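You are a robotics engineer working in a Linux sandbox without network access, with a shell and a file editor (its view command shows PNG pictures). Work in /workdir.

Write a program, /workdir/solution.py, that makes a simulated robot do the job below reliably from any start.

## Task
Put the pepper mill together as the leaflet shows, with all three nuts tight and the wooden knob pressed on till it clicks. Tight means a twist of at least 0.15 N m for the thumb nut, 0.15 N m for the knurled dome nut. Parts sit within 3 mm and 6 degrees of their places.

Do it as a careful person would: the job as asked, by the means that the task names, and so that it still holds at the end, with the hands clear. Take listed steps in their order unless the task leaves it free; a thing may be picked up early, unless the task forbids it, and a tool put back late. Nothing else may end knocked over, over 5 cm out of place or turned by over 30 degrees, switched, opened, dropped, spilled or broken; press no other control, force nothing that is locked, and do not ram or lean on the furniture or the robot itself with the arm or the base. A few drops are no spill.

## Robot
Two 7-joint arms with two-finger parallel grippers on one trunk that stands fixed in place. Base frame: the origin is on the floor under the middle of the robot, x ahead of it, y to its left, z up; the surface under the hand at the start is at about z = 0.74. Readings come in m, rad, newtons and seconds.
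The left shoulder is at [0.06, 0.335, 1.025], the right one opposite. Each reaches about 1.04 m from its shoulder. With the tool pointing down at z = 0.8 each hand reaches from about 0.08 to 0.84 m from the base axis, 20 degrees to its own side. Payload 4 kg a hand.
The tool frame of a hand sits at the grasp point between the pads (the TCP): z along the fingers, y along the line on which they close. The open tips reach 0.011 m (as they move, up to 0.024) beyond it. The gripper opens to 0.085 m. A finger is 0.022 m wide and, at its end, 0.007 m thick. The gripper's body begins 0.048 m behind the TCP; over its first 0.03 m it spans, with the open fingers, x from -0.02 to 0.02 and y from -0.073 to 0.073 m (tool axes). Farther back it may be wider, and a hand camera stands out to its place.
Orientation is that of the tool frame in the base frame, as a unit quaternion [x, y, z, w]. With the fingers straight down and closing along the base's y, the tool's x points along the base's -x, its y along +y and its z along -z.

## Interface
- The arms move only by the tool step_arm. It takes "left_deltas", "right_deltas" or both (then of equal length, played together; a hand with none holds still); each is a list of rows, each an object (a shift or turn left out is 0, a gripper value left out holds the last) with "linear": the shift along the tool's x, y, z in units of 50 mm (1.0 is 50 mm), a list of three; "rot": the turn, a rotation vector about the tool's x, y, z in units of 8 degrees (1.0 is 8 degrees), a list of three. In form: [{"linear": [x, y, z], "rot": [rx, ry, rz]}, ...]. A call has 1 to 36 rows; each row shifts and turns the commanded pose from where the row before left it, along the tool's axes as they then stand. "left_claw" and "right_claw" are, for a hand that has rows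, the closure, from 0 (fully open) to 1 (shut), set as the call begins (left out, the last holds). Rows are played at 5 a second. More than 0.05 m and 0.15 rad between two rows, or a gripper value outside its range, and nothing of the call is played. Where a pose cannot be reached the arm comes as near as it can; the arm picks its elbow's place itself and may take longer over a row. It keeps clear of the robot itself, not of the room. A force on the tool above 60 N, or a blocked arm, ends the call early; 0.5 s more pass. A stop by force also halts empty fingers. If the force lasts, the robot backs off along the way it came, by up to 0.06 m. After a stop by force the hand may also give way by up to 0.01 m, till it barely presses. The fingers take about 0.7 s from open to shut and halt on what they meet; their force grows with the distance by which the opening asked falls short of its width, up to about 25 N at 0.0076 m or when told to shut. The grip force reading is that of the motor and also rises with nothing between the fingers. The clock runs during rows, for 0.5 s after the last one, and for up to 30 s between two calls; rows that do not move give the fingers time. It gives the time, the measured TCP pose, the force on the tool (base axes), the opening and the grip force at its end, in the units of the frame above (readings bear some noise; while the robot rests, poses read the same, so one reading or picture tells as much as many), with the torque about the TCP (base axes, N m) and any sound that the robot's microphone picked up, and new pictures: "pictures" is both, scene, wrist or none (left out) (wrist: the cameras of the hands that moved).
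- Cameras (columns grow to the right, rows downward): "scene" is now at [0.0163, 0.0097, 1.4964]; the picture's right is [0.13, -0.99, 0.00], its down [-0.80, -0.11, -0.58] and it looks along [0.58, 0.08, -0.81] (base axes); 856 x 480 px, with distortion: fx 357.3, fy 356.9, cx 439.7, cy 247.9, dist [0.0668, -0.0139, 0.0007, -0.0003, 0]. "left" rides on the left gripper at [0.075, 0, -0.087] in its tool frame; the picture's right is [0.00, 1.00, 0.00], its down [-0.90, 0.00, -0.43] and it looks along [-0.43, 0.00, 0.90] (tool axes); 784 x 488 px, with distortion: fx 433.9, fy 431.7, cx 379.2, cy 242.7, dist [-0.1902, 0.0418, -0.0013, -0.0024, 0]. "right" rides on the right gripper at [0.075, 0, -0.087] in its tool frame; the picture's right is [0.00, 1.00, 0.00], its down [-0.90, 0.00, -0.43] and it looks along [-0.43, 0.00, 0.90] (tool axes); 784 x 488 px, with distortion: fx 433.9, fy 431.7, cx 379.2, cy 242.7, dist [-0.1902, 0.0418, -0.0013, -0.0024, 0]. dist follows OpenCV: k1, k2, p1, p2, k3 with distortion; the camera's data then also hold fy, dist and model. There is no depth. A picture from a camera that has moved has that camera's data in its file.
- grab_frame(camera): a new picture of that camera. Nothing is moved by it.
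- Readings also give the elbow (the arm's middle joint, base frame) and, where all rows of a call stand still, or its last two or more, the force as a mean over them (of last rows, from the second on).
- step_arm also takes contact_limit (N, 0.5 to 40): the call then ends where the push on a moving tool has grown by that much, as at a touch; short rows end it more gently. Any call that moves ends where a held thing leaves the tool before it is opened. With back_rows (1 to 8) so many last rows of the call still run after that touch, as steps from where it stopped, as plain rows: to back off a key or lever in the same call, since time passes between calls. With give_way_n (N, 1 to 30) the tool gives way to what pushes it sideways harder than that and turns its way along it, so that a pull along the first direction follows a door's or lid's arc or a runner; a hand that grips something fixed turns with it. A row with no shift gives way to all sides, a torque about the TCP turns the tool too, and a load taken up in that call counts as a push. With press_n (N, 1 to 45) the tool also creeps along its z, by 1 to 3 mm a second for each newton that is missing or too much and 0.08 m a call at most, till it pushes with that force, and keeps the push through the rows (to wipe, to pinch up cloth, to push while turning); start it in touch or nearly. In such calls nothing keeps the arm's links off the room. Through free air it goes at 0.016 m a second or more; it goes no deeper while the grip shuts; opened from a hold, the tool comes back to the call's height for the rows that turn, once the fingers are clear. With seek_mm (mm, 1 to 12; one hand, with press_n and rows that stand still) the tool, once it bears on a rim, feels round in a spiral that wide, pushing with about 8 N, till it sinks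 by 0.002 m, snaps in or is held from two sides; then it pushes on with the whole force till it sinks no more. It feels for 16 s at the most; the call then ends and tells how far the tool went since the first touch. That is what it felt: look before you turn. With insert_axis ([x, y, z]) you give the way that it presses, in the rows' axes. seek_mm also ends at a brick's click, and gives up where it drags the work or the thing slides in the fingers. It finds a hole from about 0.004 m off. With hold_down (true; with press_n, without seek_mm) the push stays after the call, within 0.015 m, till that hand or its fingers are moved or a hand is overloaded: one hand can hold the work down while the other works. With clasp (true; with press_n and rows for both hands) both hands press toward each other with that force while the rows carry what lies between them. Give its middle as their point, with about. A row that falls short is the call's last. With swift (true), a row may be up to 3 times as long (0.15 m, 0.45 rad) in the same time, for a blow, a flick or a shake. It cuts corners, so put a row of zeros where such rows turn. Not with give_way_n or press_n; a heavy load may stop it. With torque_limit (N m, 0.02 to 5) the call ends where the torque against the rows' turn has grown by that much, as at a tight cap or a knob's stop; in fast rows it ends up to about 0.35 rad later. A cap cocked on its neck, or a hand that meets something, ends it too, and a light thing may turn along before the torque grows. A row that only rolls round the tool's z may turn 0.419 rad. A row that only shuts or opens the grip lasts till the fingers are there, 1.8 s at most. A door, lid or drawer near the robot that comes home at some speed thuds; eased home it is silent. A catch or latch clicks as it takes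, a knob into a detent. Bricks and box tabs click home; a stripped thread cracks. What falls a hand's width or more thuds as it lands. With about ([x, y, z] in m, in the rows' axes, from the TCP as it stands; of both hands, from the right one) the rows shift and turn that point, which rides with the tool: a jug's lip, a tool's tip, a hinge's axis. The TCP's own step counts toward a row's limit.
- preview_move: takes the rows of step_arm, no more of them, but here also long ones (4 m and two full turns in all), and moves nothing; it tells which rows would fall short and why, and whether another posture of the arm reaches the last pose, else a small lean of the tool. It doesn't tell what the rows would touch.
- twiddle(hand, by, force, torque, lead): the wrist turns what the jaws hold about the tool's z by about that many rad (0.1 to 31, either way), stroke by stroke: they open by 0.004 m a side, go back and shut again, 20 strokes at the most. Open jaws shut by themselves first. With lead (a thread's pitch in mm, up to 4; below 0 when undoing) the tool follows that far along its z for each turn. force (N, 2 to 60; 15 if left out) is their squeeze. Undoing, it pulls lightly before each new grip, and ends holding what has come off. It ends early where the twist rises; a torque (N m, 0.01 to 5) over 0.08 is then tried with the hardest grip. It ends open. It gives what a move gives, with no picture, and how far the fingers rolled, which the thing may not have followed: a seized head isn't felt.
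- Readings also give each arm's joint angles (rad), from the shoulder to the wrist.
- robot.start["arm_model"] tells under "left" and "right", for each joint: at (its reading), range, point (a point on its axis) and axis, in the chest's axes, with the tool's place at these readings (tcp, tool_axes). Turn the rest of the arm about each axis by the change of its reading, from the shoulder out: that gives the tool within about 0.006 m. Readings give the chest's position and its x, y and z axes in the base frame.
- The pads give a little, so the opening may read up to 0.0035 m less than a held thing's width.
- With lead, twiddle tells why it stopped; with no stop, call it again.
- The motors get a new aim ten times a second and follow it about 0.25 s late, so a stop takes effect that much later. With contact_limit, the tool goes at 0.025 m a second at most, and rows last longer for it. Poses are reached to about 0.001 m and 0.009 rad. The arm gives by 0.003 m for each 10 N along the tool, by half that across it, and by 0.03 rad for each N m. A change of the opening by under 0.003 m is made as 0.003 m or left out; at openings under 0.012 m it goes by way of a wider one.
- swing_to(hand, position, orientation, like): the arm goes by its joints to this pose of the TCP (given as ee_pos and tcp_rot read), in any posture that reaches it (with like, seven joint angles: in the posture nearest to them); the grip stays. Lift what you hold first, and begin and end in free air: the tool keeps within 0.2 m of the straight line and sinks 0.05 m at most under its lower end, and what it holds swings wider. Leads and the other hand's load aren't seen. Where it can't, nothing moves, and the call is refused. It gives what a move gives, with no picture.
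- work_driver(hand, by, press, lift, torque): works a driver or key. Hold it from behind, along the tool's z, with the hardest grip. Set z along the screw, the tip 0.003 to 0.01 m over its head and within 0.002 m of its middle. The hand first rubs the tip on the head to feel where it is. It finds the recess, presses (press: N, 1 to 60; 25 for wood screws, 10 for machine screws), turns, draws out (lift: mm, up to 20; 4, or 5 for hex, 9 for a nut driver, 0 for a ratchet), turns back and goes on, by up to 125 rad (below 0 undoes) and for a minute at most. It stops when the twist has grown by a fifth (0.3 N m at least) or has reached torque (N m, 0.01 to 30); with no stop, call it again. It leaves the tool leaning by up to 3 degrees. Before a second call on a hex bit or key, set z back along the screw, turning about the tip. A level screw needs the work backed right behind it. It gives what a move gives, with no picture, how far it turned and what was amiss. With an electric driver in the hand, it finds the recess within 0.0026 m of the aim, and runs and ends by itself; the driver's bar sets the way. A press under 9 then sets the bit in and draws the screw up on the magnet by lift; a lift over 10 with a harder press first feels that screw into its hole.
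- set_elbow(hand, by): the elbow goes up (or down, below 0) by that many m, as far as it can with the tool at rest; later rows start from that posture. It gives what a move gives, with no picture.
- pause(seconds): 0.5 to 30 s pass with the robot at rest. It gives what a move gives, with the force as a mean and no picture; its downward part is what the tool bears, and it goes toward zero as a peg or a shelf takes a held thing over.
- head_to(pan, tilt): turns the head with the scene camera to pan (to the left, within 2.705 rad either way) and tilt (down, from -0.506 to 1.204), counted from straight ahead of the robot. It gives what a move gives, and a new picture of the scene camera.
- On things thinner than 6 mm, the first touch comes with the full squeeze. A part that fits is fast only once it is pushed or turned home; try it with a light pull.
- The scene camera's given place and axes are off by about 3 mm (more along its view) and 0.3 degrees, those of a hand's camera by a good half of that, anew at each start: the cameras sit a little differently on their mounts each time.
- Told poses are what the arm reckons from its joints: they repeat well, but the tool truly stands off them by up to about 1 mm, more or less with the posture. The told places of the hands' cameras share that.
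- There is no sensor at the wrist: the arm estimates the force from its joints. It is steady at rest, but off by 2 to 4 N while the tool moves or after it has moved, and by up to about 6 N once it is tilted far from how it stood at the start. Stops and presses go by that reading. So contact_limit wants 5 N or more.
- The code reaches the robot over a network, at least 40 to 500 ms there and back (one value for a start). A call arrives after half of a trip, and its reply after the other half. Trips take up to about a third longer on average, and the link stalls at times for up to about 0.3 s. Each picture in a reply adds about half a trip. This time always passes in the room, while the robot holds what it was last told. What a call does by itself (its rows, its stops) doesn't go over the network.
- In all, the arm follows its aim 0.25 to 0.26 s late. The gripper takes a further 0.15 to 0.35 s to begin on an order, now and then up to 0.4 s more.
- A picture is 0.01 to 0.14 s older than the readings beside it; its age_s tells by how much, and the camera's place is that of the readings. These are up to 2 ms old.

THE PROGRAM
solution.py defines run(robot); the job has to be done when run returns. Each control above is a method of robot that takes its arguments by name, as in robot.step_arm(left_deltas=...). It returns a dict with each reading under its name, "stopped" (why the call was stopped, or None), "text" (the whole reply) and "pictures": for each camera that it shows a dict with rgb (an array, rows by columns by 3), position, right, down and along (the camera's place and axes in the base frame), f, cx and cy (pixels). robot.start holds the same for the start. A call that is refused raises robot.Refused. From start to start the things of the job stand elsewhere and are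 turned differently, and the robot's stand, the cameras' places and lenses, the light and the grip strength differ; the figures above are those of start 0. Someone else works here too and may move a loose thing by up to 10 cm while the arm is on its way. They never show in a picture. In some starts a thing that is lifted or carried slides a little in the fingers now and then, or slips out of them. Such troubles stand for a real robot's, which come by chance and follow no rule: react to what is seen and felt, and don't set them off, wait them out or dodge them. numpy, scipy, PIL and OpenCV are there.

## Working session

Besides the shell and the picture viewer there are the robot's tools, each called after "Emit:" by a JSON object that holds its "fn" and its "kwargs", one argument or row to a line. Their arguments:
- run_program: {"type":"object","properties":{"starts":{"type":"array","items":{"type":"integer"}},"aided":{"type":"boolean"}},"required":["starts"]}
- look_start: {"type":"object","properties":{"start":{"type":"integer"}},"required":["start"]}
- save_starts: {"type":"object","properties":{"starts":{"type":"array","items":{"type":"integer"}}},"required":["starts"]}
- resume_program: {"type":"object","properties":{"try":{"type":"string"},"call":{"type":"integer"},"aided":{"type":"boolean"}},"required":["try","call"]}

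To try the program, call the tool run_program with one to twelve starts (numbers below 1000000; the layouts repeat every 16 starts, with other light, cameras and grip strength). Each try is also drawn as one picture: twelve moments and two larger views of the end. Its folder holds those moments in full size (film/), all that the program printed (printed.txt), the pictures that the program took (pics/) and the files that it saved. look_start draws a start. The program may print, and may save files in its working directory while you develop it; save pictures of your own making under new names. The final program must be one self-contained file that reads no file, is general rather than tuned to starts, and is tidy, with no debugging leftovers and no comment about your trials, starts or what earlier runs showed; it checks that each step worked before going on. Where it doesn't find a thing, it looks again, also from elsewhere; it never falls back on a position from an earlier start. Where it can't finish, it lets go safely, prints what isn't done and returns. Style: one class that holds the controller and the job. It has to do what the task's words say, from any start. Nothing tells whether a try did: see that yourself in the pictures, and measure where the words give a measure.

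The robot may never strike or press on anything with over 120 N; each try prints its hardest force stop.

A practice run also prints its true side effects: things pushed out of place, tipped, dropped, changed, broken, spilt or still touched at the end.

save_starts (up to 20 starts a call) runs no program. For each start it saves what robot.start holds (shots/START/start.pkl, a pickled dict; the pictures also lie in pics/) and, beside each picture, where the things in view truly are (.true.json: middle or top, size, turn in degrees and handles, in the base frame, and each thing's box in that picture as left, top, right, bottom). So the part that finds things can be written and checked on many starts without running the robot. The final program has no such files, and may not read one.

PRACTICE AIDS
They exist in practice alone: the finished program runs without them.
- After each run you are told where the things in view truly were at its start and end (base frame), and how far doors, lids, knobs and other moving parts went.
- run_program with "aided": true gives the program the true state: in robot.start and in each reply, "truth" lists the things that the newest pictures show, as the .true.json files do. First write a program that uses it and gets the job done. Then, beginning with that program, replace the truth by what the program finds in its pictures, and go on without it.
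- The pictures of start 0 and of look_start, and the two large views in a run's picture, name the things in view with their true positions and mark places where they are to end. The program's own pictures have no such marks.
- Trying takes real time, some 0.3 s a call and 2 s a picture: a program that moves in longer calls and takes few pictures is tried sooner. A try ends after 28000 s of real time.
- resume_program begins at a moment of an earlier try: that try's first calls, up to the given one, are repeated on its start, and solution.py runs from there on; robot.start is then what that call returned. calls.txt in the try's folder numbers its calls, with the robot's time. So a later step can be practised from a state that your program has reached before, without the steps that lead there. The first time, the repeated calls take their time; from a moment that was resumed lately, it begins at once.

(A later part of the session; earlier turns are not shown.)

Emit:
{"fn": "run_program", "kwargs": {
  "starts": [48,65,18,51,53,54,23,25,27,60,61,30]
}}

```text
start 48: the program ran to its end; ended at 1707 s after 514 calls; force stops 0; side effects: none; picture: runs/022_start48/film.png
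truly, at the start (base frame, m): pepper mill case middle [0.556, 0.093, 0.807], turned -82.0 degrees; mill drawer middle [0.49, 0.434, 0.765], turned 15.0 degrees; square outer burr middle [0.482, 0.286, 0.763], turned 20.0 degrees; mill shaft middle [0.648, 0.279, 0.803], turned -99.0 degrees; cone burr middle [0.702, 0.46, 0.769], turned 162.0 degrees; copper hopper middle [0.653, 0.38, 0.768], turned -99.0 degrees; mill bridge middle [0.687, -0.198, 0.76], turned -90.0 degrees; brass bush middle [0.539, -0.02, 0.748], turned 118.0 degrees; steel collar middle [0.575, -0.2, 0.752], turned -90.0 degrees; mill crank middle [0.635, -0.192, 0.769], turned -90.0 degrees; thumb nut middle [0.645, -0.086, 0.755], turned -44.0 degrees; thumb nut middle [0.587, -0.144, 0.755], turned 100.0 degrees; knurled dome nut middle [0.41, -0.046, 0.749], turned -45.0 degrees; wooden crank knob middle [0.696, 0.06, 0.757], turned -33.0 degrees; ribbed white board middle [0.595, -0.2, 0.75], turned -90.0 degrees; large white board middle [0.577, 0.381, 0.759], turned -99.0 degrees
truly, at the end (base frame, m): pepper mill case middle [0.556, 0.094, 0.807], turned -82.0 degrees; mill drawer middle [0.539, 0.092, 0.765], turned -82.0 degrees; square outer burr middle [0.551, 0.093, 0.813], turned -172.0 degrees; cone burr middle [0.552, 0.093, 0.825], turned 26.0 degrees; copper hopper middle [0.551, 0.092, 0.835], turned 59.0 degrees; mill bridge middle [0.552, 0.094, 0.859], turned -82.0 degrees; steel collar middle [0.552, 0.093, 0.876], turned -178.0 degrees; mill crank middle [0.557, 0.055, 0.893], turned -83.0 degrees; thumb nut middle [0.558, 0.043, 0.87], turned -76.0 degrees; thumb nut middle [0.544, 0.142, 0.87], turned -166.0 degrees; knurled dome nut middle [0.553, 0.092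, 0.898], turned 97.0 degrees; wooden crank knob middle [0.562, 0.016, 0.905], turned -131.0 degrees; folded orange t-shirt middle [0.555, -0.474, 0.771], turned -89.0 degrees; white cake box right side middle [0.418, 0.749, 0.741], turned to -0.0 degrees (shut 90.0, open 0.0); folded grey t-shirt middle [0.565, -0.47, 0.75], turned -91.0 degrees; white cake box right back ear middle [0.523, 0.75, 0.741], turned to 0.0 degrees (shut 90.0, open 0.0)
truly, parts that move: white cake box right lid wing turns from 90 (shut) to 0 (open) degrees: 0 at the start, 0 to 0 on the way, 0 at the end; white cake box right side turns from 90 (shut) to 0 (open) degrees: -0 at the start, -0 to -0 on the way, -0 at the end; white cake box right back ear turns from 90 (shut) to 0 (open) degrees: 0 at the start, 0 to 0 on the way, 0 at the end
wall 5473 cpu 322 calls 514 done 13

start 65: the program ran to its end; ended at 1709 s after 524 calls; force stops 0; side effects: none; picture: runs/022_start65/film.png
truly, at the start (base frame, m): pepper mill case middle [0.557, -0.027, 0.807], turned -66.0 degrees; mill drawer middle [0.48, 0.335, 0.765], turned -20.0 degrees; square outer burr middle [0.506, 0.123, 0.762], turned 54.0 degrees; mill shaft middle [0.68, 0.16, 0.803], turned -90.0 degrees; cone burr middle [0.327, 0.122, 0.761], turned -122.0 degrees; copper hopper middle [0.717, 0.345, 0.766], turned 169.0 degrees; mill bridge middle [0.687, -0.348, 0.76], turned -90.0 degrees; brass bush middle [0.644, -0.176, 0.748], turned -133.0 degrees; steel collar middle [0.575, -0.35, 0.752], turned -90.0 degrees; mill crank middle [0.635, -0.342, 0.769], turned -90.0 degrees; thumb nut middle [0.396, -0.2, 0.747], turned -70.0 degrees; thumb nut middle [0.536, -0.263, 0.755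], turned 33.0 degrees; knurled dome nut middle [0.752, -0.382, 0.749], turned 103.0 degrees; wooden crank knob middle [0.484, -0.415, 0.765], turned -130.0 degrees; ribbed white board middle [0.595, -0.35, 0.75], turned -90.0 degrees; folded orange t-shirt middle [0.555, -0.625, 0.771], turned -89.0 degrees
truly, at the end (base frame, m): pepper mill case middle [0.558, -0.023, 0.807], turned -68.0 degrees; mill drawer middle [0.541, -0.03, 0.765], turned -68.0 degrees; square outer burr middle [0.554, -0.025, 0.813], turned -157.0 degrees; mill shaft middle [0.554, -0.026, 0.845], turned 104.0 degrees; cone burr middle [0.554, -0.026, 0.825], turned -9.0 degrees; copper hopper middle [0.554, -0.026, 0.835], turned 176.0 degrees; mill bridge middle [0.554, -0.026, 0.859], turned -68.0 degrees; brass bush middle [0.555, -0.026, 0.863], turned -121.0 degrees; steel collar middle [0.555, -0.027, 0.876], turned -168.0 degrees; mill crank middle [0.569, -0.062, 0.893], turned -68.0 degrees; thumb nut middle [0.572, -0.072, 0.87], turned 130.0 degrees; thumb nut middle [0.534, 0.021, 0.87], turned 41.0 degrees; knurled dome nut middle [0.556, -0.028, 0.898], turned -69.0 degrees; wooden crank knob middle [0.584, -0.099, 0.904], turned -63.0 degrees; folded orange t-shirt middle [0.555, -0.625, 0.771], turned -89.0 degrees; white cake box right side middle [0.418, 0.599, 0.741], turned to -0.0 degrees (shut 90.0, open 0.0)
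truly, parts that move: white cake box right side turns from 90 (shut) to 0 (open) degrees: -0 at the start, -0 to -0 on the way, -0 at the end; white cake box right front ear turns from 90 (shut) to 0 (open) degrees: -0 at the start, -0 to -0 on the way, -0 at the end; white cake box right back ear turns from 90 (shut) to 0 (open) degrees: 0 at the start, 0 to 0 on the way, 0 at the end; white cake box right lid wing turns from 90 (shut) to 0 (open) degrees: 0 at the start, 0 to 0 on the way, 0 at the end
wall 5307 cpu 325 calls 524 done 13

start 18: the program ran to its end; ended at 2346 s after 790 calls; force stops 0; side effects: none; picture: runs/022_start18/film.png
truly, at the start (base frame, m): pepper mill case middle [0.576, 0.025, 0.807], turned -85.0 degrees; mill drawer middle [0.523, 0.461, 0.763], turned -169.0 degrees; square outer burr middle [0.464, 0.15, 0.755], turned -147.0 degrees; mill shaft middle [0.677, 0.232, 0.803], turned -90.0 degrees; cone burr middle [0.638, 0.316, 0.769], turned -61.0 degrees; copper hopper middle [0.864, 0.29, 0.76], turned -5.0 degrees; mill bridge middle [0.687, -0.298, 0.76], turned -90.0 degrees; brass bush middle [0.638, -0.209, 0.756], turned 123.0 degrees; steel collar middle [0.575, -0.3, 0.752], turned -90.0 degrees; mill crank middle [0.635, -0.292, 0.769], turned -90.0 degrees; thumb nut middle [0.526, -0.412, 0.755], turned -146.0 degrees; thumb nut middle [0.358, -0.26, 0.747], turned -21.0 degrees; knurled dome nut middle [0.615, -0.418, 0.757], turned 90.0 degrees; wooden crank knob middle [0.567, -0.218, 0.765], turned 100.0 degrees; folded orange t-shirt middle [0.555, -0.574, 0.771], turned -89.0 degrees; ribbed white board middle [0.595, -0.3, 0.75], turned -90.0 degrees
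truly, at the end (base frame, m): pepper mill case middle [0.575, 0.027, 0.807], turned -86.0 degrees; mill drawer middle [0.558, 0.026, 0.765], turned -86.0 degrees; square outer burr middle [0.57, 0.026, 0.813], turned 4.0 degrees; mill shaft middle [0.57, 0.025, 0.845], turned -93.0 degrees; cone burr middle [0.57, 0.026, 0.825], turned 152.0 degrees; copper hopper middle [0.571, 0.026, 0.835], turned -35.0 degrees; mill bridge middle [0.569, 0.026, 0.859], turned -86.0 degrees; brass bush middle [0.57, 0.025, 0.863], turned -176.0 degrees; steel collar middle [0.57, 0.025, 0.876], turned 178.0 degrees; mill crank middle [0.572, -0.013, 0.893], turned -86.0 degrees; thumb nut middle [0.573, -0.024, 0.87], turned -169.0 degrees; thumb nut middle [0.566, 0.076, 0.87], turned 112.0 degrees; knurled dome nut middle [0.57, 0.024, 0.898], turned 25.0 degrees; wooden crank knob middle [0.575, -0.053, 0.904], turned 148.0 degrees; folded orange t-shirt middle [0.555, -0.574, 0.771], turned -89.0 degrees; white cake box right side middle [0.418, 0.649, 0.741], turned to -0.0 degrees (shut 90.0, open 0.0)
truly, parts that move: white cake box right side turns from 90 (shut) to 0 (open) degrees: -0 at the start, -0 to -0 on the way, -0 at the end; white cake box right back ear turns from 90 (shut) to 0 (open) degrees: 0 at the start, 0 to 0 on the way, 0 at the end; white cake box right lid wing turns from 90 (shut) to 0 (open) degrees: 0 at the start, 0 to 0 on the way, 0 at the end; white cake box right front ear turns from 90 (shut) to 0 (open) degrees: -0 at the start, -0 to -0 on the way, -0 at the end
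177 TROUBLE hopper the hopper is no longer where it was
478 TROUBLE collar the collar slipped out of the fingers
545 TROUBLE collar no grip on the collar is within reach
560 TROUBLE collar no grip on the collar is within reach
618 TROUBLE collar the collar was not found
wall 6260 cpu 548 calls 790 done 13

start 51: the program ran to its end; ended at 1806 s after 540 calls; force stops 0; side effects: none; picture: runs/022_start51/film.png
truly, at the start (base frame, m): pepper mill case middle [0.535, 0.022, 0.807], turned -102.0 degrees; mill drawer middle [0.526, 0.377, 0.765], turned -167.0 degrees; square outer burr middle [0.57, 0.217, 0.763], turned -48.0 degrees; mill shaft middle [0.665, 0.271, 0.803], turned -75.0 degrees; cone burr middle [0.649, 0.156, 0.761], turned 89.0 degrees; copper hopper middle [0.643, 0.446, 0.768], turned 2.0 degrees; mill bridge middle [0.687, -0.298, 0.76], turned -90.0 degrees; brass bush middle [0.637, -0.132, 0.748], turned -147.0 degrees; steel collar middle [0.575, -0.3, 0.752], turned -90.0 degrees; mill crank middle [0.635, -0.292, 0.769], turned -90.0 degrees; thumb nut middle [0.459, -0.117, 0.747], turned 85.0 degrees; thumb nut middle [0.501, -0.373, 0.755], turned 142.0 degrees; knurled dome nut middle [0.587, -0.112, 0.749], turned -156.0 degrees; wooden crank knob middle [0.347, -0.105, 0.757], turned 151.0 degrees; ribbed white board middle [0.595, -0.3, 0.75], turned -90.0 degrees; large white board middle [0.559, 0.336, 0.759], turned -75.0 degrees
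truly, at the end (base frame, m): pepper mill case middle [0.536, 0.023, 0.807], turned -102.0 degrees; mill drawer middle [0.521, 0.026, 0.765], turned -102.0 degrees; square outer burr middle [0.532, 0.025, 0.813], turned 168.0 degrees; cone burr middle [0.532, 0.024, 0.825], turned -45.0 degrees; copper hopper middle [0.532, 0.024, 0.835], turned -57.0 degrees; mill bridge middle [0.532, 0.024, 0.859], turned -102.0 degrees; steel collar middle [0.532, 0.023, 0.876], turned 175.0 degrees; mill crank middle [0.525, -0.014, 0.893], turned -101.0 degrees; thumb nut middle [0.521, -0.025, 0.87], turned 25.0 degrees; thumb nut middle [0.542, 0.073, 0.87], turned 143.0 degrees; knurled dome nut middle [0.532, 0.022, 0.898], turned 100.0 degrees; wooden crank knob middle [0.517, -0.054, 0.905], turned 49.0 degrees; folded orange t-shirt middle [0.555, -0.574, 0.771], turned -89.0 degrees; white cake box right side middle [0.418, 0.649, 0.741], turned to -0.0 degrees (shut 90.0, open 0.0); white cake box right back ear middle [0.523, 0.65, 0.741], turned to 0.0 degrees (shut 90.0, open 0.0); folded grey t-shirt middle [0.565, -0.57, 0.75], turned -91.0 degrees
truly, parts that move: white cake box right side turns from 90 (shut) to 0 (open) degrees: -0 at the start, -0 to -0 on the way, -0 at the end; white cake box right back ear turns from 90 (shut) to 0 (open) degrees: 0 at the start, 0 to 0 on the way, 0 at the end; white cake box right lid wing turns from 90 (shut) to 0 (open) degrees: 0 at the start, 0 to 0 on the way, 0 at the end
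345 TROUBLE bush the bush is no longer where it was
wall 5526 cpu 322 calls 540 done 13

start 53: the program ran to its end; ended at 1981 s after 625 calls; force stops 0; side effects: none; picture: runs/022_start53/film.png
truly, at the start (base frame, m): pepper mill case middle [0.587, 0.022, 0.807], turned -80.0 degrees; mill drawer middle [0.517, 0.418, 0.764], turned -20.0 degrees; square outer burr middle [0.453, 0.227, 0.755], turned -41.0 degrees; mill shaft middle [0.73, 0.26, 0.803], turned -90.0 degrees; cone burr middle [0.509, 0.3, 0.765], turned -69.0 degrees; copper hopper middle [0.699, 0.454, 0.768], turned 169.0 degrees; mill bridge middle [0.737, -0.248, 0.76], turned -90.0 degrees; brass bush middle [0.582, -0.279, 0.756], turned 88.0 degrees; steel collar middle [0.625, -0.25, 0.752], turned -90.0 degrees; mill crank middle [0.685, -0.242, 0.769], turned -90.0 degrees; thumb nut middle [0.41, -0.027, 0.747], turned 140.0 degrees; thumb nut middle [0.718, -0.003, 0.747], turned 127.0 degrees; knurled dome nut middle [0.648, -0.103, 0.749], turned 180.0 degrees; wooden crank knob middle [0.596, -0.104, 0.757], turned 75.0 degrees; large white board middle [0.645, 0.35, 0.759], turned -90.0 degrees; ribbed white board middle [0.645, -0.25, 0.75], turned -90.0 degrees
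truly, at the end (base frame, m): pepper mill case middle [0.593, 0.023, 0.807], turned -82.0 degrees; mill drawer middle [0.576, 0.02, 0.765], turned -82.0 degrees; square outer burr middle [0.588, 0.022, 0.813], turned -171.0 degrees; cone burr middle [0.588, 0.022, 0.825], turned 37.0 degrees; copper hopper middle [0.588, 0.021, 0.835], turned -166.0 degrees; mill bridge middle [0.588, 0.022, 0.859], turned -82.0 degrees; brass bush middle [0.589, 0.022, 0.863], turned 138.0 degrees; steel collar middle [0.589, 0.022, 0.876], turned -161.0 degrees; mill crank middle [0.595, -0.016, 0.893], turned -81.0 degrees; thumb nut middle [0.595, -0.028, 0.87], turned 69.0 degrees; thumb nut middle [0.581, 0.071, 0.87], turned -156.0 degrees; knurled dome nut middle [0.589, 0.021, 0.898], turned 75.0 degrees; wooden crank knob middle [0.601, -0.055, 0.905], turned 82.0 degrees; white cake box right side middle [0.468, 0.699, 0.741], turned to -0.0 degrees (shut 90.0, open 0.0); white cake box right front ear middle [0.361, 0.699, 0.741], turned to -0.0 degrees (shut 90.0, open 0.0); folded orange t-shirt middle [0.605, -0.525, 0.771], turned -89.0 degrees
truly, parts that move: white cake box right front ear turns from 90 (shut) to 0 (open) degrees: -0 at the start, -0 to -0 on the way, -0 at the end; white cake box right side turns from 90 (shut) to 0 (open) degrees: -0 at the start, -0 to -0 on the way, -0 at the end; white cake box right lid wing turns from 90 (shut) to 0 (open) degrees: 0 at the start, 0 to 0 on the way, 0 at the end; white cake box right back ear turns from 90 (shut) to 0 (open) degrees: 0 at the start, 0 to 0 on the way, 0 at the end
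426 TROUBLE crank no grip on the crank is within reach
433 TROUBLE crank no grip on the crank is within reach
440 TROUBLE crank no grip on the crank is within reach
447 TROUBLE crank no grip on the crank is within reach
507 TROUBLE crank the crank is no longer where it was
wall 5727 cpu 420 calls 625 done 13

start 54: the program ran to its end; ended at 1790 s after 572 calls; force stops 0; side effects: none; picture: runs/022_start54/film.png
truly, at the start (base frame, m): pepper mill case middle [0.589, -0.067, 0.807], turned -87.0 degrees; mill drawer middle [0.515, 0.377, 0.763], turned -171.0 degrees; square outer burr middle [0.526, 0.149, 0.763], turned -89.0 degrees; mill shaft middle [0.712, 0.171, 0.803], turned -82.0 degrees; cone burr middle [0.662, 0.293, 0.769], turned 92.0 degrees; copper hopper middle [0.81, 0.291, 0.76], turned 91.0 degrees; mill bridge middle [0.737, -0.348, 0.76], turned -90.0 degrees; brass bush middle [0.744, -0.191, 0.748], turned 163.0 degrees; steel collar middle [0.625, -0.35, 0.752], turned -90.0 degrees; mill crank middle [0.685, -0.342, 0.769], turned -90.0 degrees; thumb nut middle [0.813, -0.321, 0.747], turned -6.0 degrees; thumb nut middle [0.627, -0.271, 0.755], turned 162.0 degrees; knurled dome nut middle [0.519, -0.173, 0.749], turned -137.0 degrees; wooden crank knob middle [0.503, -0.234, 0.757], turned -48.0 degrees; large white board middle [0.616, 0.249, 0.759], turned -82.0 degrees; ribbed white board middle [0.645, -0.35, 0.75], turned -90.0 degrees
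truly, at the end (base frame, m): pepper mill case middle [0.589, -0.067, 0.807], turned -87.0 degrees; mill drawer middle [0.573, -0.067, 0.765], turned -87.0 degrees; square outer burr middle [0.584, -0.068, 0.813], turned 3.0 degrees; cone burr middle [0.584, -0.068, 0.825], turned -116.0 degrees; copper hopper middle [0.583, -0.067, 0.835], turned 95.0 degrees; mill bridge middle [0.583, -0.068, 0.859], turned -87.0 degrees; brass bush middle [0.584, -0.069, 0.863], turned -69.0 degrees; steel collar middle [0.584, -0.069, 0.876], turned -172.0 degrees; mill crank middle [0.585, -0.107, 0.893], turned -88.0 degrees; thumb nut middle [0.586, -0.117, 0.87], turned -156.0 degrees; thumb nut middle [0.581, -0.017, 0.87], turned 67.0 degrees; knurled dome nut middle [0.584, -0.07, 0.898], turned 137.0 degrees; wooden crank knob middle [0.586, -0.147, 0.904], turned -16.0 degrees; white cake box right side middle [0.468, 0.6, 0.741], turned to -0.0 degrees (shut 90.0, open 0.0); white cake box right front ear middle [0.361, 0.6, 0.741], turned to -0.0 degrees (shut 90.0, open 0.0); white cake box middle [0.468, 0.71, 0.741], turned -90.0 degrees
truly, parts that move: white cake box right front ear turns from 90 (shut) to 0 (open) degrees: -0 at the start, -0 to -0 on the way, -0 at the end; white cake box right side turns from 90 (shut) to 0 (open) degrees: -0 at the start, -0 to -0 on the way, -0 at the end; white cake box right back ear turns from 90 (shut) to 0 (open) degrees: 0 at the start, 0 to 0 on the way, 0 at the end
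434 TROUBLE crank the crank is no longer where it was
wall 5504 cpu 360 calls 572 done 13

start 23: the program ran to its end; ended at 1806 s after 562 calls; force stops 0; side effects: none; picture: runs/022_start23/film.png
truly, at the start (base frame, m): pepper mill case middle [0.583, 0.017, 0.807], turned -57.0 degrees; mill drawer middle [0.452, 0.414, 0.763], turned 55.0 degrees; square outer burr middle [0.462, 0.265, 0.76], turned -160.0 degrees; mill shaft middle [0.68, 0.26, 0.803], turned -90.0 degrees; cone burr middle [0.688, 0.213, 0.764], turned 118.0 degrees; copper hopper middle [0.684, 0.388, 0.768], turned -151.0 degrees; mill bridge middle [0.687, -0.248, 0.76], turned -90.0 degrees; brass bush middle [0.611, -0.327, 0.756], turned 46.0 degrees; steel collar middle [0.575, -0.25, 0.752], turned -90.0 degrees; mill crank middle [0.635, -0.242, 0.769], turned -90.0 degrees; thumb nut middle [0.506, -0.324, 0.755], turned 16.0 degrees; thumb nut middle [0.356, -0.261, 0.747], turned 25.0 degrees; knurled dome nut middle [0.539, -0.368, 0.757], turned 21.0 degrees; wooden crank knob middle [0.413, -0.025, 0.757], turned 22.0 degrees; ribbed white board middle [0.595, -0.25, 0.75], turned -90.0 degrees; folded orange t-shirt middle [0.555, -0.524, 0.771], turned -89.0 degrees
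truly, at the end (base frame, m): pepper mill case middle [0.587, 0.02, 0.807], turned -59.0 degrees; mill drawer middle [0.573, 0.011, 0.765], turned -60.0 degrees; square outer burr middle [0.583, 0.017, 0.813], turned -59.0 degrees; mill shaft middle [0.584, 0.017, 0.845], turned 115.0 degrees; cone burr middle [0.583, 0.017, 0.825], turned 112.0 degrees; copper hopper middle [0.583, 0.018, 0.835], turned 137.0 degrees; mill bridge middle [0.583, 0.017, 0.859], turned -59.0 degrees; brass bush middle [0.584, 0.017, 0.863], turned 103.0 degrees; steel collar middle [0.584, 0.017, 0.876], turned -154.0 degrees; mill crank middle [0.605, -0.016, 0.893], turned -58.0 degrees; thumb nut middle [0.557, 0.06, 0.87], turned -49.0 degrees; thumb nut middle [0.608, -0.026, 0.87], turned -140.0 degrees; knurled dome nut middle [0.585, 0.016, 0.898], turned -36.0 degrees; wooden crank knob middle [0.626, -0.049, 0.904], turned 54.0 degrees; folded orange t-shirt middle [0.555, -0.524, 0.771], turned -89.0 degrees; white cake box right side middle [0.418, 0.699, 0.741], turned to -0.0 degrees (shut 90.0, open 0.0)
truly, parts that move: white cake box right side turns from 90 (shut) to 0 (open) degrees: -0 at the start, -0 to -0 on the way, -0 at the end; white cake box right back ear turns from 90 (shut) to 0 (open) degrees: 0 at the start, 0 to 0 on the way, 0 at the end; white cake box right lid wing turns from 90 (shut) to 0 (open) degrees: 0 at the start, 0 to 0 on the way, 0 at the end
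159 TROUBLE shaft the shaft did not come down to its seat
wall 5451 cpu 327 calls 562 done 13

start 25: the program ran to its end; ended at 1853 s after 806 calls; force stops 0; side effects: none; picture: runs/022_start25/film.png
truly, at the start (base frame, m): pepper mill case middle [0.578, 0.022, 0.807], turned -92.0 degrees; mill drawer middle [0.652, 0.454, 0.765], turned -99.0 degrees; square outer burr middle [0.504, 0.314, 0.76], turned -12.0 degrees; mill shaft middle [0.718, 0.236, 0.803], turned -93.0 degrees; cone burr middle [0.496, 0.165, 0.761], turned -28.0 degrees; copper hopper middle [0.713, 0.336, 0.768], turned -93.0 degrees; mill bridge middle [0.73, -0.307, 0.76], turned -93.0 degrees; brass bush middle [0.564, -0.299, 0.756], turned 127.0 degrees; steel collar middle [0.618, -0.303, 0.752], turned -93.0 degrees; mill crank middle [0.678, -0.299, 0.769], turned -93.0 degrees; thumb nut middle [0.713, -0.075, 0.747], turned 61.0 degrees; thumb nut middle [0.618, -0.103, 0.747], turned 131.0 degrees; knurled dome nut middle [0.554, -0.43, 0.754], turned -97.0 degrees; wooden crank knob middle [0.744, -0.41, 0.765], turned 92.0 degrees; ribbed white board middle [0.638, -0.304, 0.75], turned -93.0 degrees
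truly, at the end (base frame, m): pepper mill case middle [0.578, 0.022, 0.807], turned -92.0 degrees; mill drawer middle [0.56, 0.023, 0.765], turned -92.0 degrees; square outer burr middle [0.572, 0.022, 0.813], turned 88.0 degrees; mill shaft middle [0.573, 0.022, 0.845], turned -99.0 degrees; cone burr middle [0.574, 0.023, 0.825], turned -135.0 degrees; copper hopper middle [0.573, 0.022, 0.835], turned 67.0 degrees; mill bridge middle [0.407, -0.162, 0.744], turned 62.0 degrees; brass bush middle [0.564, -0.299, 0.756], turned 127.0 degrees; steel collar middle [0.618, -0.303, 0.752], turned -93.0 degrees; mill crank middle [0.678, -0.299, 0.769], turned -93.0 degrees; thumb nut middle [0.713, -0.075, 0.747], turned 61.0 degrees; thumb nut middle [0.618, -0.103, 0.747], turned 131.0 degrees; knurled dome nut middle [0.554, -0.43, 0.754], turned -97.0 degrees; wooden crank knob middle [0.744, -0.41, 0.765], turned 92.0 degrees; white cake box right side middle [0.468, 0.65, 0.741], turned to -0.0 degrees (shut 90.0, open 0.0); white cake box right front ear middle [0.361, 0.65, 0.741], turned to -0.0 degrees (shut 90.0, open 0.0)
truly, parts that move: white cake box right front ear turns from 90 (shut) to 0 (open) degrees: -0 at the start, -0 to -0 on the way, -0 at the end; white cake box right side turns from 90 (shut) to 0 (open) degrees: -0 at the start, -0 to -0 on the way, -0 at the end; white cake box right back ear turns from 90 (shut) to 0 (open) degrees: 0 at the start, 0 to 0 on the way, 0 at the end; white cake box right lid wing turns from 90 (shut) to 0 (open) degrees: 0 at the start, 0 to 0 on the way, 0 at the end
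266 TROUBLE bridge the bridge slipped out of the fingers
340 TROUBLE bridge the bridge slipped out of the fingers
421 TROUBLE bridge no grip on the bridge suits its seat
503 TROUBLE bridge no grip on the bridge suits its seat
586 TROUBLE bridge no grip on the bridge suits its seat
666 TROUBLE bridge no grip on the bridge suits its seat
748 TROUBLE bridge no grip on the bridge suits its seat
803 TROUBLE bridge the bridge slipped out of the fingers
Not done: bridge, left thumb nut, right thumb nut, bush, collar, crank, dome nut, knob (the bridge slipped out of the fingers).
wall 3553 cpu 361 calls 806 done 5

start 27: the program ran to its end; ended at 1718 s after 571 calls; force stops 0; side effects: none; picture: runs/022_start27/film.png
truly, at the start (base frame, m): pepper mill case middle [0.614, -0.041, 0.807], turned -104.0 degrees; mill drawer middle [0.5, 0.314, 0.764], turned -18.0 degrees; square outer burr middle [0.854, 0.253, 0.755], turned 44.0 degrees; mill shaft middle [0.712, 0.146, 0.803], turned -91.0 degrees; cone burr middle [0.639, 0.19, 0.769], turned -85.0 degrees; copper hopper middle [0.659, 0.333, 0.768], turned -129.0 degrees; mill bridge middle [0.737, -0.348, 0.76], turned -90.0 degrees; brass bush middle [0.508, -0.162, 0.748], turned -161.0 degrees; steel collar middle [0.625, -0.35, 0.752], turned -90.0 degrees; mill crank middle [0.685, -0.342, 0.769], turned -90.0 degrees; thumb nut middle [0.42, 0.007, 0.747], turned 162.0 degrees; thumb nut middle [0.422, -0.079, 0.747], turned 86.0 degrees; knurled dome nut middle [0.578, -0.328, 0.757], turned 166.0 degrees; wooden crank knob middle [0.542, -0.21, 0.752], turned 31.0 degrees; ribbed white board middle [0.645, -0.35, 0.75], turned -90.0 degrees; large white board middle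 [0.629, 0.238, 0.759], turned -91.0 degrees
truly, at the end (base frame, m): pepper mill case middle [0.618, -0.043, 0.807], turned -106.0 degrees; mill drawer middle [0.602, -0.039, 0.765], turned -106.0 degrees; square outer burr middle [0.613, -0.041, 0.813], turned -16.0 degrees; cone burr middle [0.613, -0.042, 0.825], turned 63.0 degrees; copper hopper middle [0.613, -0.041, 0.835], turned -81.0 degrees; mill bridge middle [0.612, -0.042, 0.859], turned -106.0 degrees; brass bush middle [0.613, -0.043, 0.863], turned 165.0 degrees; steel collar middle [0.613, -0.043, 0.876], turned -180.0 degrees; mill crank middle [0.603, -0.08, 0.893], turned -105.0 degrees; thumb nut middle [0.599, -0.09, 0.87], turned 109.0 degrees; thumb nut middle [0.626, 0.007, 0.87], turned 48.0 degrees; knurled dome nut middle [0.612, -0.044, 0.898], turned 141.0 degrees; wooden crank knob middle [0.592, -0.119, 0.904], turned 45.0 degrees; white cake box right side middle [0.468, 0.6, 0.741], turned to -0.0 degrees (shut 90.0, open 0.0); white cake box right front ear middle [0.361, 0.6, 0.741], turned to -0.0 degrees (shut 90.0, open 0.0); white cake box middle [0.468, 0.71, 0.741], turned -90.0 degrees
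truly, parts that move: white cake box right front ear turns from 90 (shut) to 0 (open) degrees: -0 at the start, -0 to -0 on the way, -0 at the end; white cake box right side turns from 90 (shut) to 0 (open) degrees: -0 at the start, -0 to -0 on the way, -0 at the end; white cake box right back ear turns from 90 (shut) to 0 (open) degrees: 0 at the start, 0 to 0 on the way, 0 at the end; white cake box right lid wing turns from 90 (shut) to 0 (open) degrees: 0 at the start, 0 to 0 on the way, 0 at the end
32 TROUBLE drawer the nut is no longer where it was
wall 5393 cpu 325 calls 571 done 13

start 60: the program ran to its end; ended at 1836 s after 603 calls; force stops 0; side effects: none; picture: runs/022_start60/film.png
truly, at the start (base frame, m): pepper mill case middle [0.53, 0.036, 0.807], turned -90.0 degrees; mill drawer middle [0.347, 0.312, 0.757], turned -171.0 degrees; square outer burr middle [0.453, 0.306, 0.763], turned 89.0 degrees; mill shaft middle [0.626, 0.218, 0.803], turned -105.0 degrees; cone burr middle [0.472, 0.21, 0.764], turned -15.0 degrees; copper hopper middle [0.704, 0.324, 0.766], turned 126.0 degrees; mill bridge middle [0.687, -0.298, 0.76], turned -90.0 degrees; brass bush middle [0.661, -0.068, 0.748], turned 33.0 degrees; steel collar middle [0.575, -0.3, 0.752], turned -90.0 degrees; mill crank middle [0.635, -0.292, 0.769], turned -90.0 degrees; thumb nut middle [0.53, -0.351, 0.755], turned 36.0 degrees; thumb nut middle [0.64, -0.428, 0.751], turned -6.0 degrees; knurled dome nut middle [0.673, -0.172, 0.755], turned 60.0 degrees; wooden crank knob middle [0.458, -0.366, 0.752], turned -119.0 degrees; ribbed white board middle [0.595, -0.3, 0.75], turned -90.0 degrees; large white board middle [0.567, 0.326, 0.759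], turned -105.0 degrees
truly, at the end (base frame, m): pepper mill case middle [0.53, 0.037, 0.807], turned -90.0 degrees; mill drawer middle [0.512, 0.036, 0.765], turned -90.0 degrees; square outer burr middle [0.525, 0.037, 0.813], turned -90.0 degrees; cone burr middle [0.525, 0.037, 0.825], turned 10.0 degrees; copper hopper middle [0.525, 0.036, 0.835], turned -9.0 degrees; mill bridge middle [0.525, 0.038, 0.859], turned -90.0 degrees; steel collar middle [0.524, 0.037, 0.876], turned -178.0 degrees; mill crank middle [0.525, -0.001, 0.893], turned -89.0 degrees; thumb nut middle [0.525, 0.087, 0.87], turned -11.0 degrees; thumb nut middle [0.525, -0.013, 0.87], turned -37.0 degrees; knurled dome nut middle [0.524, 0.036, 0.898], turned -22.0 degrees; wooden crank knob middle [0.526, -0.041, 0.905], turned -83.0 degrees; folded orange t-shirt middle [0.555, -0.574, 0.771], turned -89.0 degrees; white cake box right side middle [0.418, 0.649, 0.741], turned to -0.0 degrees (shut 90.0, open 0.0); white cake box right back ear middle [0.523, 0.65, 0.741], turned to 0.0 degrees (shut 90.0, open 0.0); folded grey t-shirt middle [0.565, -0.57, 0.75], turned -91.0 degrees
truly, parts that move: white cake box right side turns from 90 (shut) to 0 (open) degrees: -0 at the start, -0 to -0 on the way, -0 at the end; white cake box right back ear turns from 90 (shut) to 0 (open) degrees: 0 at the start, 0 to 0 on the way, 0 at the end
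244 TROUBLE left thumb nut stopped in row 8 (right hand): the held thing left the tool; the commanded pose is now the measured one
260 TROUBLE left thumb nut stopped in row 19 (right hand): the held thing left the tool; the commanded pose is now the measured one
381 TROUBLE bush the bush is no longer where it was
435 TROUBLE collar the crank is no longer where it was
566 TROUBLE knob the knob is no longer where it was
wall 5600 cpu 374 calls 603 done 13

start 61: the program ran to its end; ended at 1748 s after 519 calls; force stops 0; side effects: none; picture: runs/022_start61/film.png
truly, at the start (base frame, m): pepper mill case middle [0.541, -0.034, 0.807], turned -104.0 degrees; mill drawer middle [0.453, 0.36, 0.765], turned 119.0 degrees; square outer burr middle [0.624, 0.436, 0.763], turned -105.0 degrees; mill shaft middle [0.657, 0.257, 0.803], turned -87.0 degrees; cone burr middle [0.596, 0.227, 0.769], turned -137.0 degrees; copper hopper middle [0.378, 0.189, 0.76], turned -127.0 degrees; mill bridge middle [0.687, -0.298, 0.76], turned -90.0 degrees; brass bush middle [0.376, -0.418, 0.748], turned -23.0 degrees; steel collar middle [0.575, -0.3, 0.752], turned -90.0 degrees; mill crank middle [0.635, -0.292, 0.769], turned -90.0 degrees; thumb nut middle [0.484, -0.358, 0.755], turned -53.0 degrees; thumb nut middle [0.483, -0.215, 0.755], turned -145.0 degrees; knurled dome nut middle [0.762, -0.316, 0.749], turned 41.0 degrees; wooden crank knob middle [0.562, -0.38, 0.765], turned 25.0 degrees; mill leaflet middle [0.832, 0.016, 0.873], turned -85.0 degrees; large white board middle [0.568, 0.342, 0.759], turned -87.0 degrees
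truly, at the end (base frame, m): pepper mill case middle [0.541, -0.034, 0.807], turned -104.0 degrees; mill drawer middle [0.524, -0.029, 0.765], turned -104.0 degrees; square outer burr middle [0.536, -0.033, 0.813], turned 76.0 degrees; cone burr middle [0.537, -0.032, 0.825], turned 90.0 degrees; copper hopper middle [0.536, -0.032, 0.835], turned 26.0 degrees; mill bridge middle [0.537, -0.032, 0.859], turned -104.0 degrees; brass bush middle [0.537, -0.032, 0.863], turned -173.0 degrees; steel collar middle [0.537, -0.033, 0.876], turned 165.0 degrees; mill crank middle [0.528, -0.07, 0.893], turned -103.0 degrees; thumb nut middle [0.524, -0.081, 0.87], turned -6.0 degrees; thumb nut middle [0.548, 0.016, 0.87], turned -164.0 degrees; knurled dome nut middle [0.537, -0.033, 0.898], turned -13.0 degrees; wooden crank knob middle [0.519, -0.108, 0.905], turned 55.0 degrees; folded orange t-shirt middle [0.555, -0.574, 0.771], turned -89.0 degrees; white cake box right side middle [0.418, 0.649, 0.741], turned to -0.0 degrees (shut 90.0, open 0.0); white cake box right back ear middle [0.523, 0.65, 0.741], turned to 0.0 degrees (shut 90.0, open 0.0)
truly, parts that move: white cake box right side turns from 90 (shut) to 0 (open) degrees: -0 at the start, -0 to -0 on the way, -0 at the end; white cake box right back ear turns from 90 (shut) to 0 (open) degrees: 0 at the start, 0 to 0 on the way, 0 at the end; white cake box right lid wing turns from 90 (shut) to 0 (open) degrees: 0 at the start, 0 to 0 on the way, 0 at the end
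wall 5442 cpu 317 calls 519 done 13

start 30: the program ran to its end; ended at 1684 s after 568 calls; force stops 0; side effects: none; picture: runs/022_start30/film.png
truly, at the start (base frame, m): pepper mill case middle [0.518, 0.112, 0.807], turned -81.0 degrees; mill drawer middle [0.568, 0.534, 0.764], turned -2.0 degrees; square outer burr middle [0.575, 0.292, 0.763], turned -160.0 degrees; mill shaft middle [0.68, 0.31, 0.803], turned -90.0 degrees; cone burr middle [0.413, 0.321, 0.761], turned -158.0 degrees; copper hopper middle [0.767, 0.451, 0.76], turned 88.0 degrees; mill bridge middle [0.674, -0.204, 0.76], turned -87.0 degrees; brass bush middle [0.559, -0.081, 0.75], turned -7.0 degrees; steel collar middle [0.562, -0.213, 0.752], turned -87.0 degrees; mill crank middle [0.622, -0.202, 0.769], turned -87.0 degrees; thumb nut middle [0.644, 0.183, 0.747], turned -29.0 degrees; thumb nut middle [0.529, -0.326, 0.755], turned 146.0 degrees; knurled dome nut middle [0.497, -0.039, 0.749], turned -17.0 degrees; wooden crank knob middle [0.47, -0.252, 0.765], turned -116.0 degrees; large white board middle [0.595, 0.4, 0.759], turned -90.0 degrees; ribbed white board middle [0.582, -0.211, 0.75], turned -87.0 degrees
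truly, at the end (base frame, m): pepper mill case middle [0.518, 0.112, 0.807], turned -81.0 degrees; mill drawer middle [0.502, 0.109, 0.765], turned -81.0 degrees; square outer burr middle [0.514, 0.111, 0.813], turned 9.0 degrees; mill shaft middle [0.514, 0.11, 0.845], turned -86.0 degrees; cone burr middle [0.514, 0.111, 0.825], turned 91.0 degrees; copper hopper middle [0.513, 0.111, 0.835], turned -127.0 degrees; mill bridge middle [0.514, 0.111, 0.859], turned -81.0 degrees; brass bush middle [0.514, 0.11, 0.863], turned -27.0 degrees; steel collar middle [0.514, 0.11, 0.876], turned -156.0 degrees; mill crank middle [0.521, 0.072, 0.893], turned -79.0 degrees; thumb nut middle [0.506, 0.16, 0.87], turned 51.0 degrees; thumb nut middle [0.521, 0.062, 0.87], turned 124.0 degrees; knurled dome nut middle [0.515, 0.109, 0.898], turned -125.0 degrees; wooden crank knob middle [0.529, 0.033, 0.904], turned -79.0 degrees; folded orange t-shirt middle [0.555, -0.474, 0.771], turned -89.0 degrees; white cake box right side middle [0.418, 0.749, 0.741], turned to -0.0 degrees (shut 90.0, open 0.0)
truly, parts that move: white cake box right back ear turns from 90 (shut) to 0 (open) degrees: 0 at the start, 0 to 0 on the way, 0 at the end; white cake box right lid wing turns from 90 (shut) to 0 (open) degrees: 0 at the start, 0 to 0 on the way, 0 at the end; white cake box right side turns from 90 (shut) to 0 (open) degrees: -0 at the start, -0 to -0 on the way, -0 at the end
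wall 5394 cpu 329 calls 568 done 13
```

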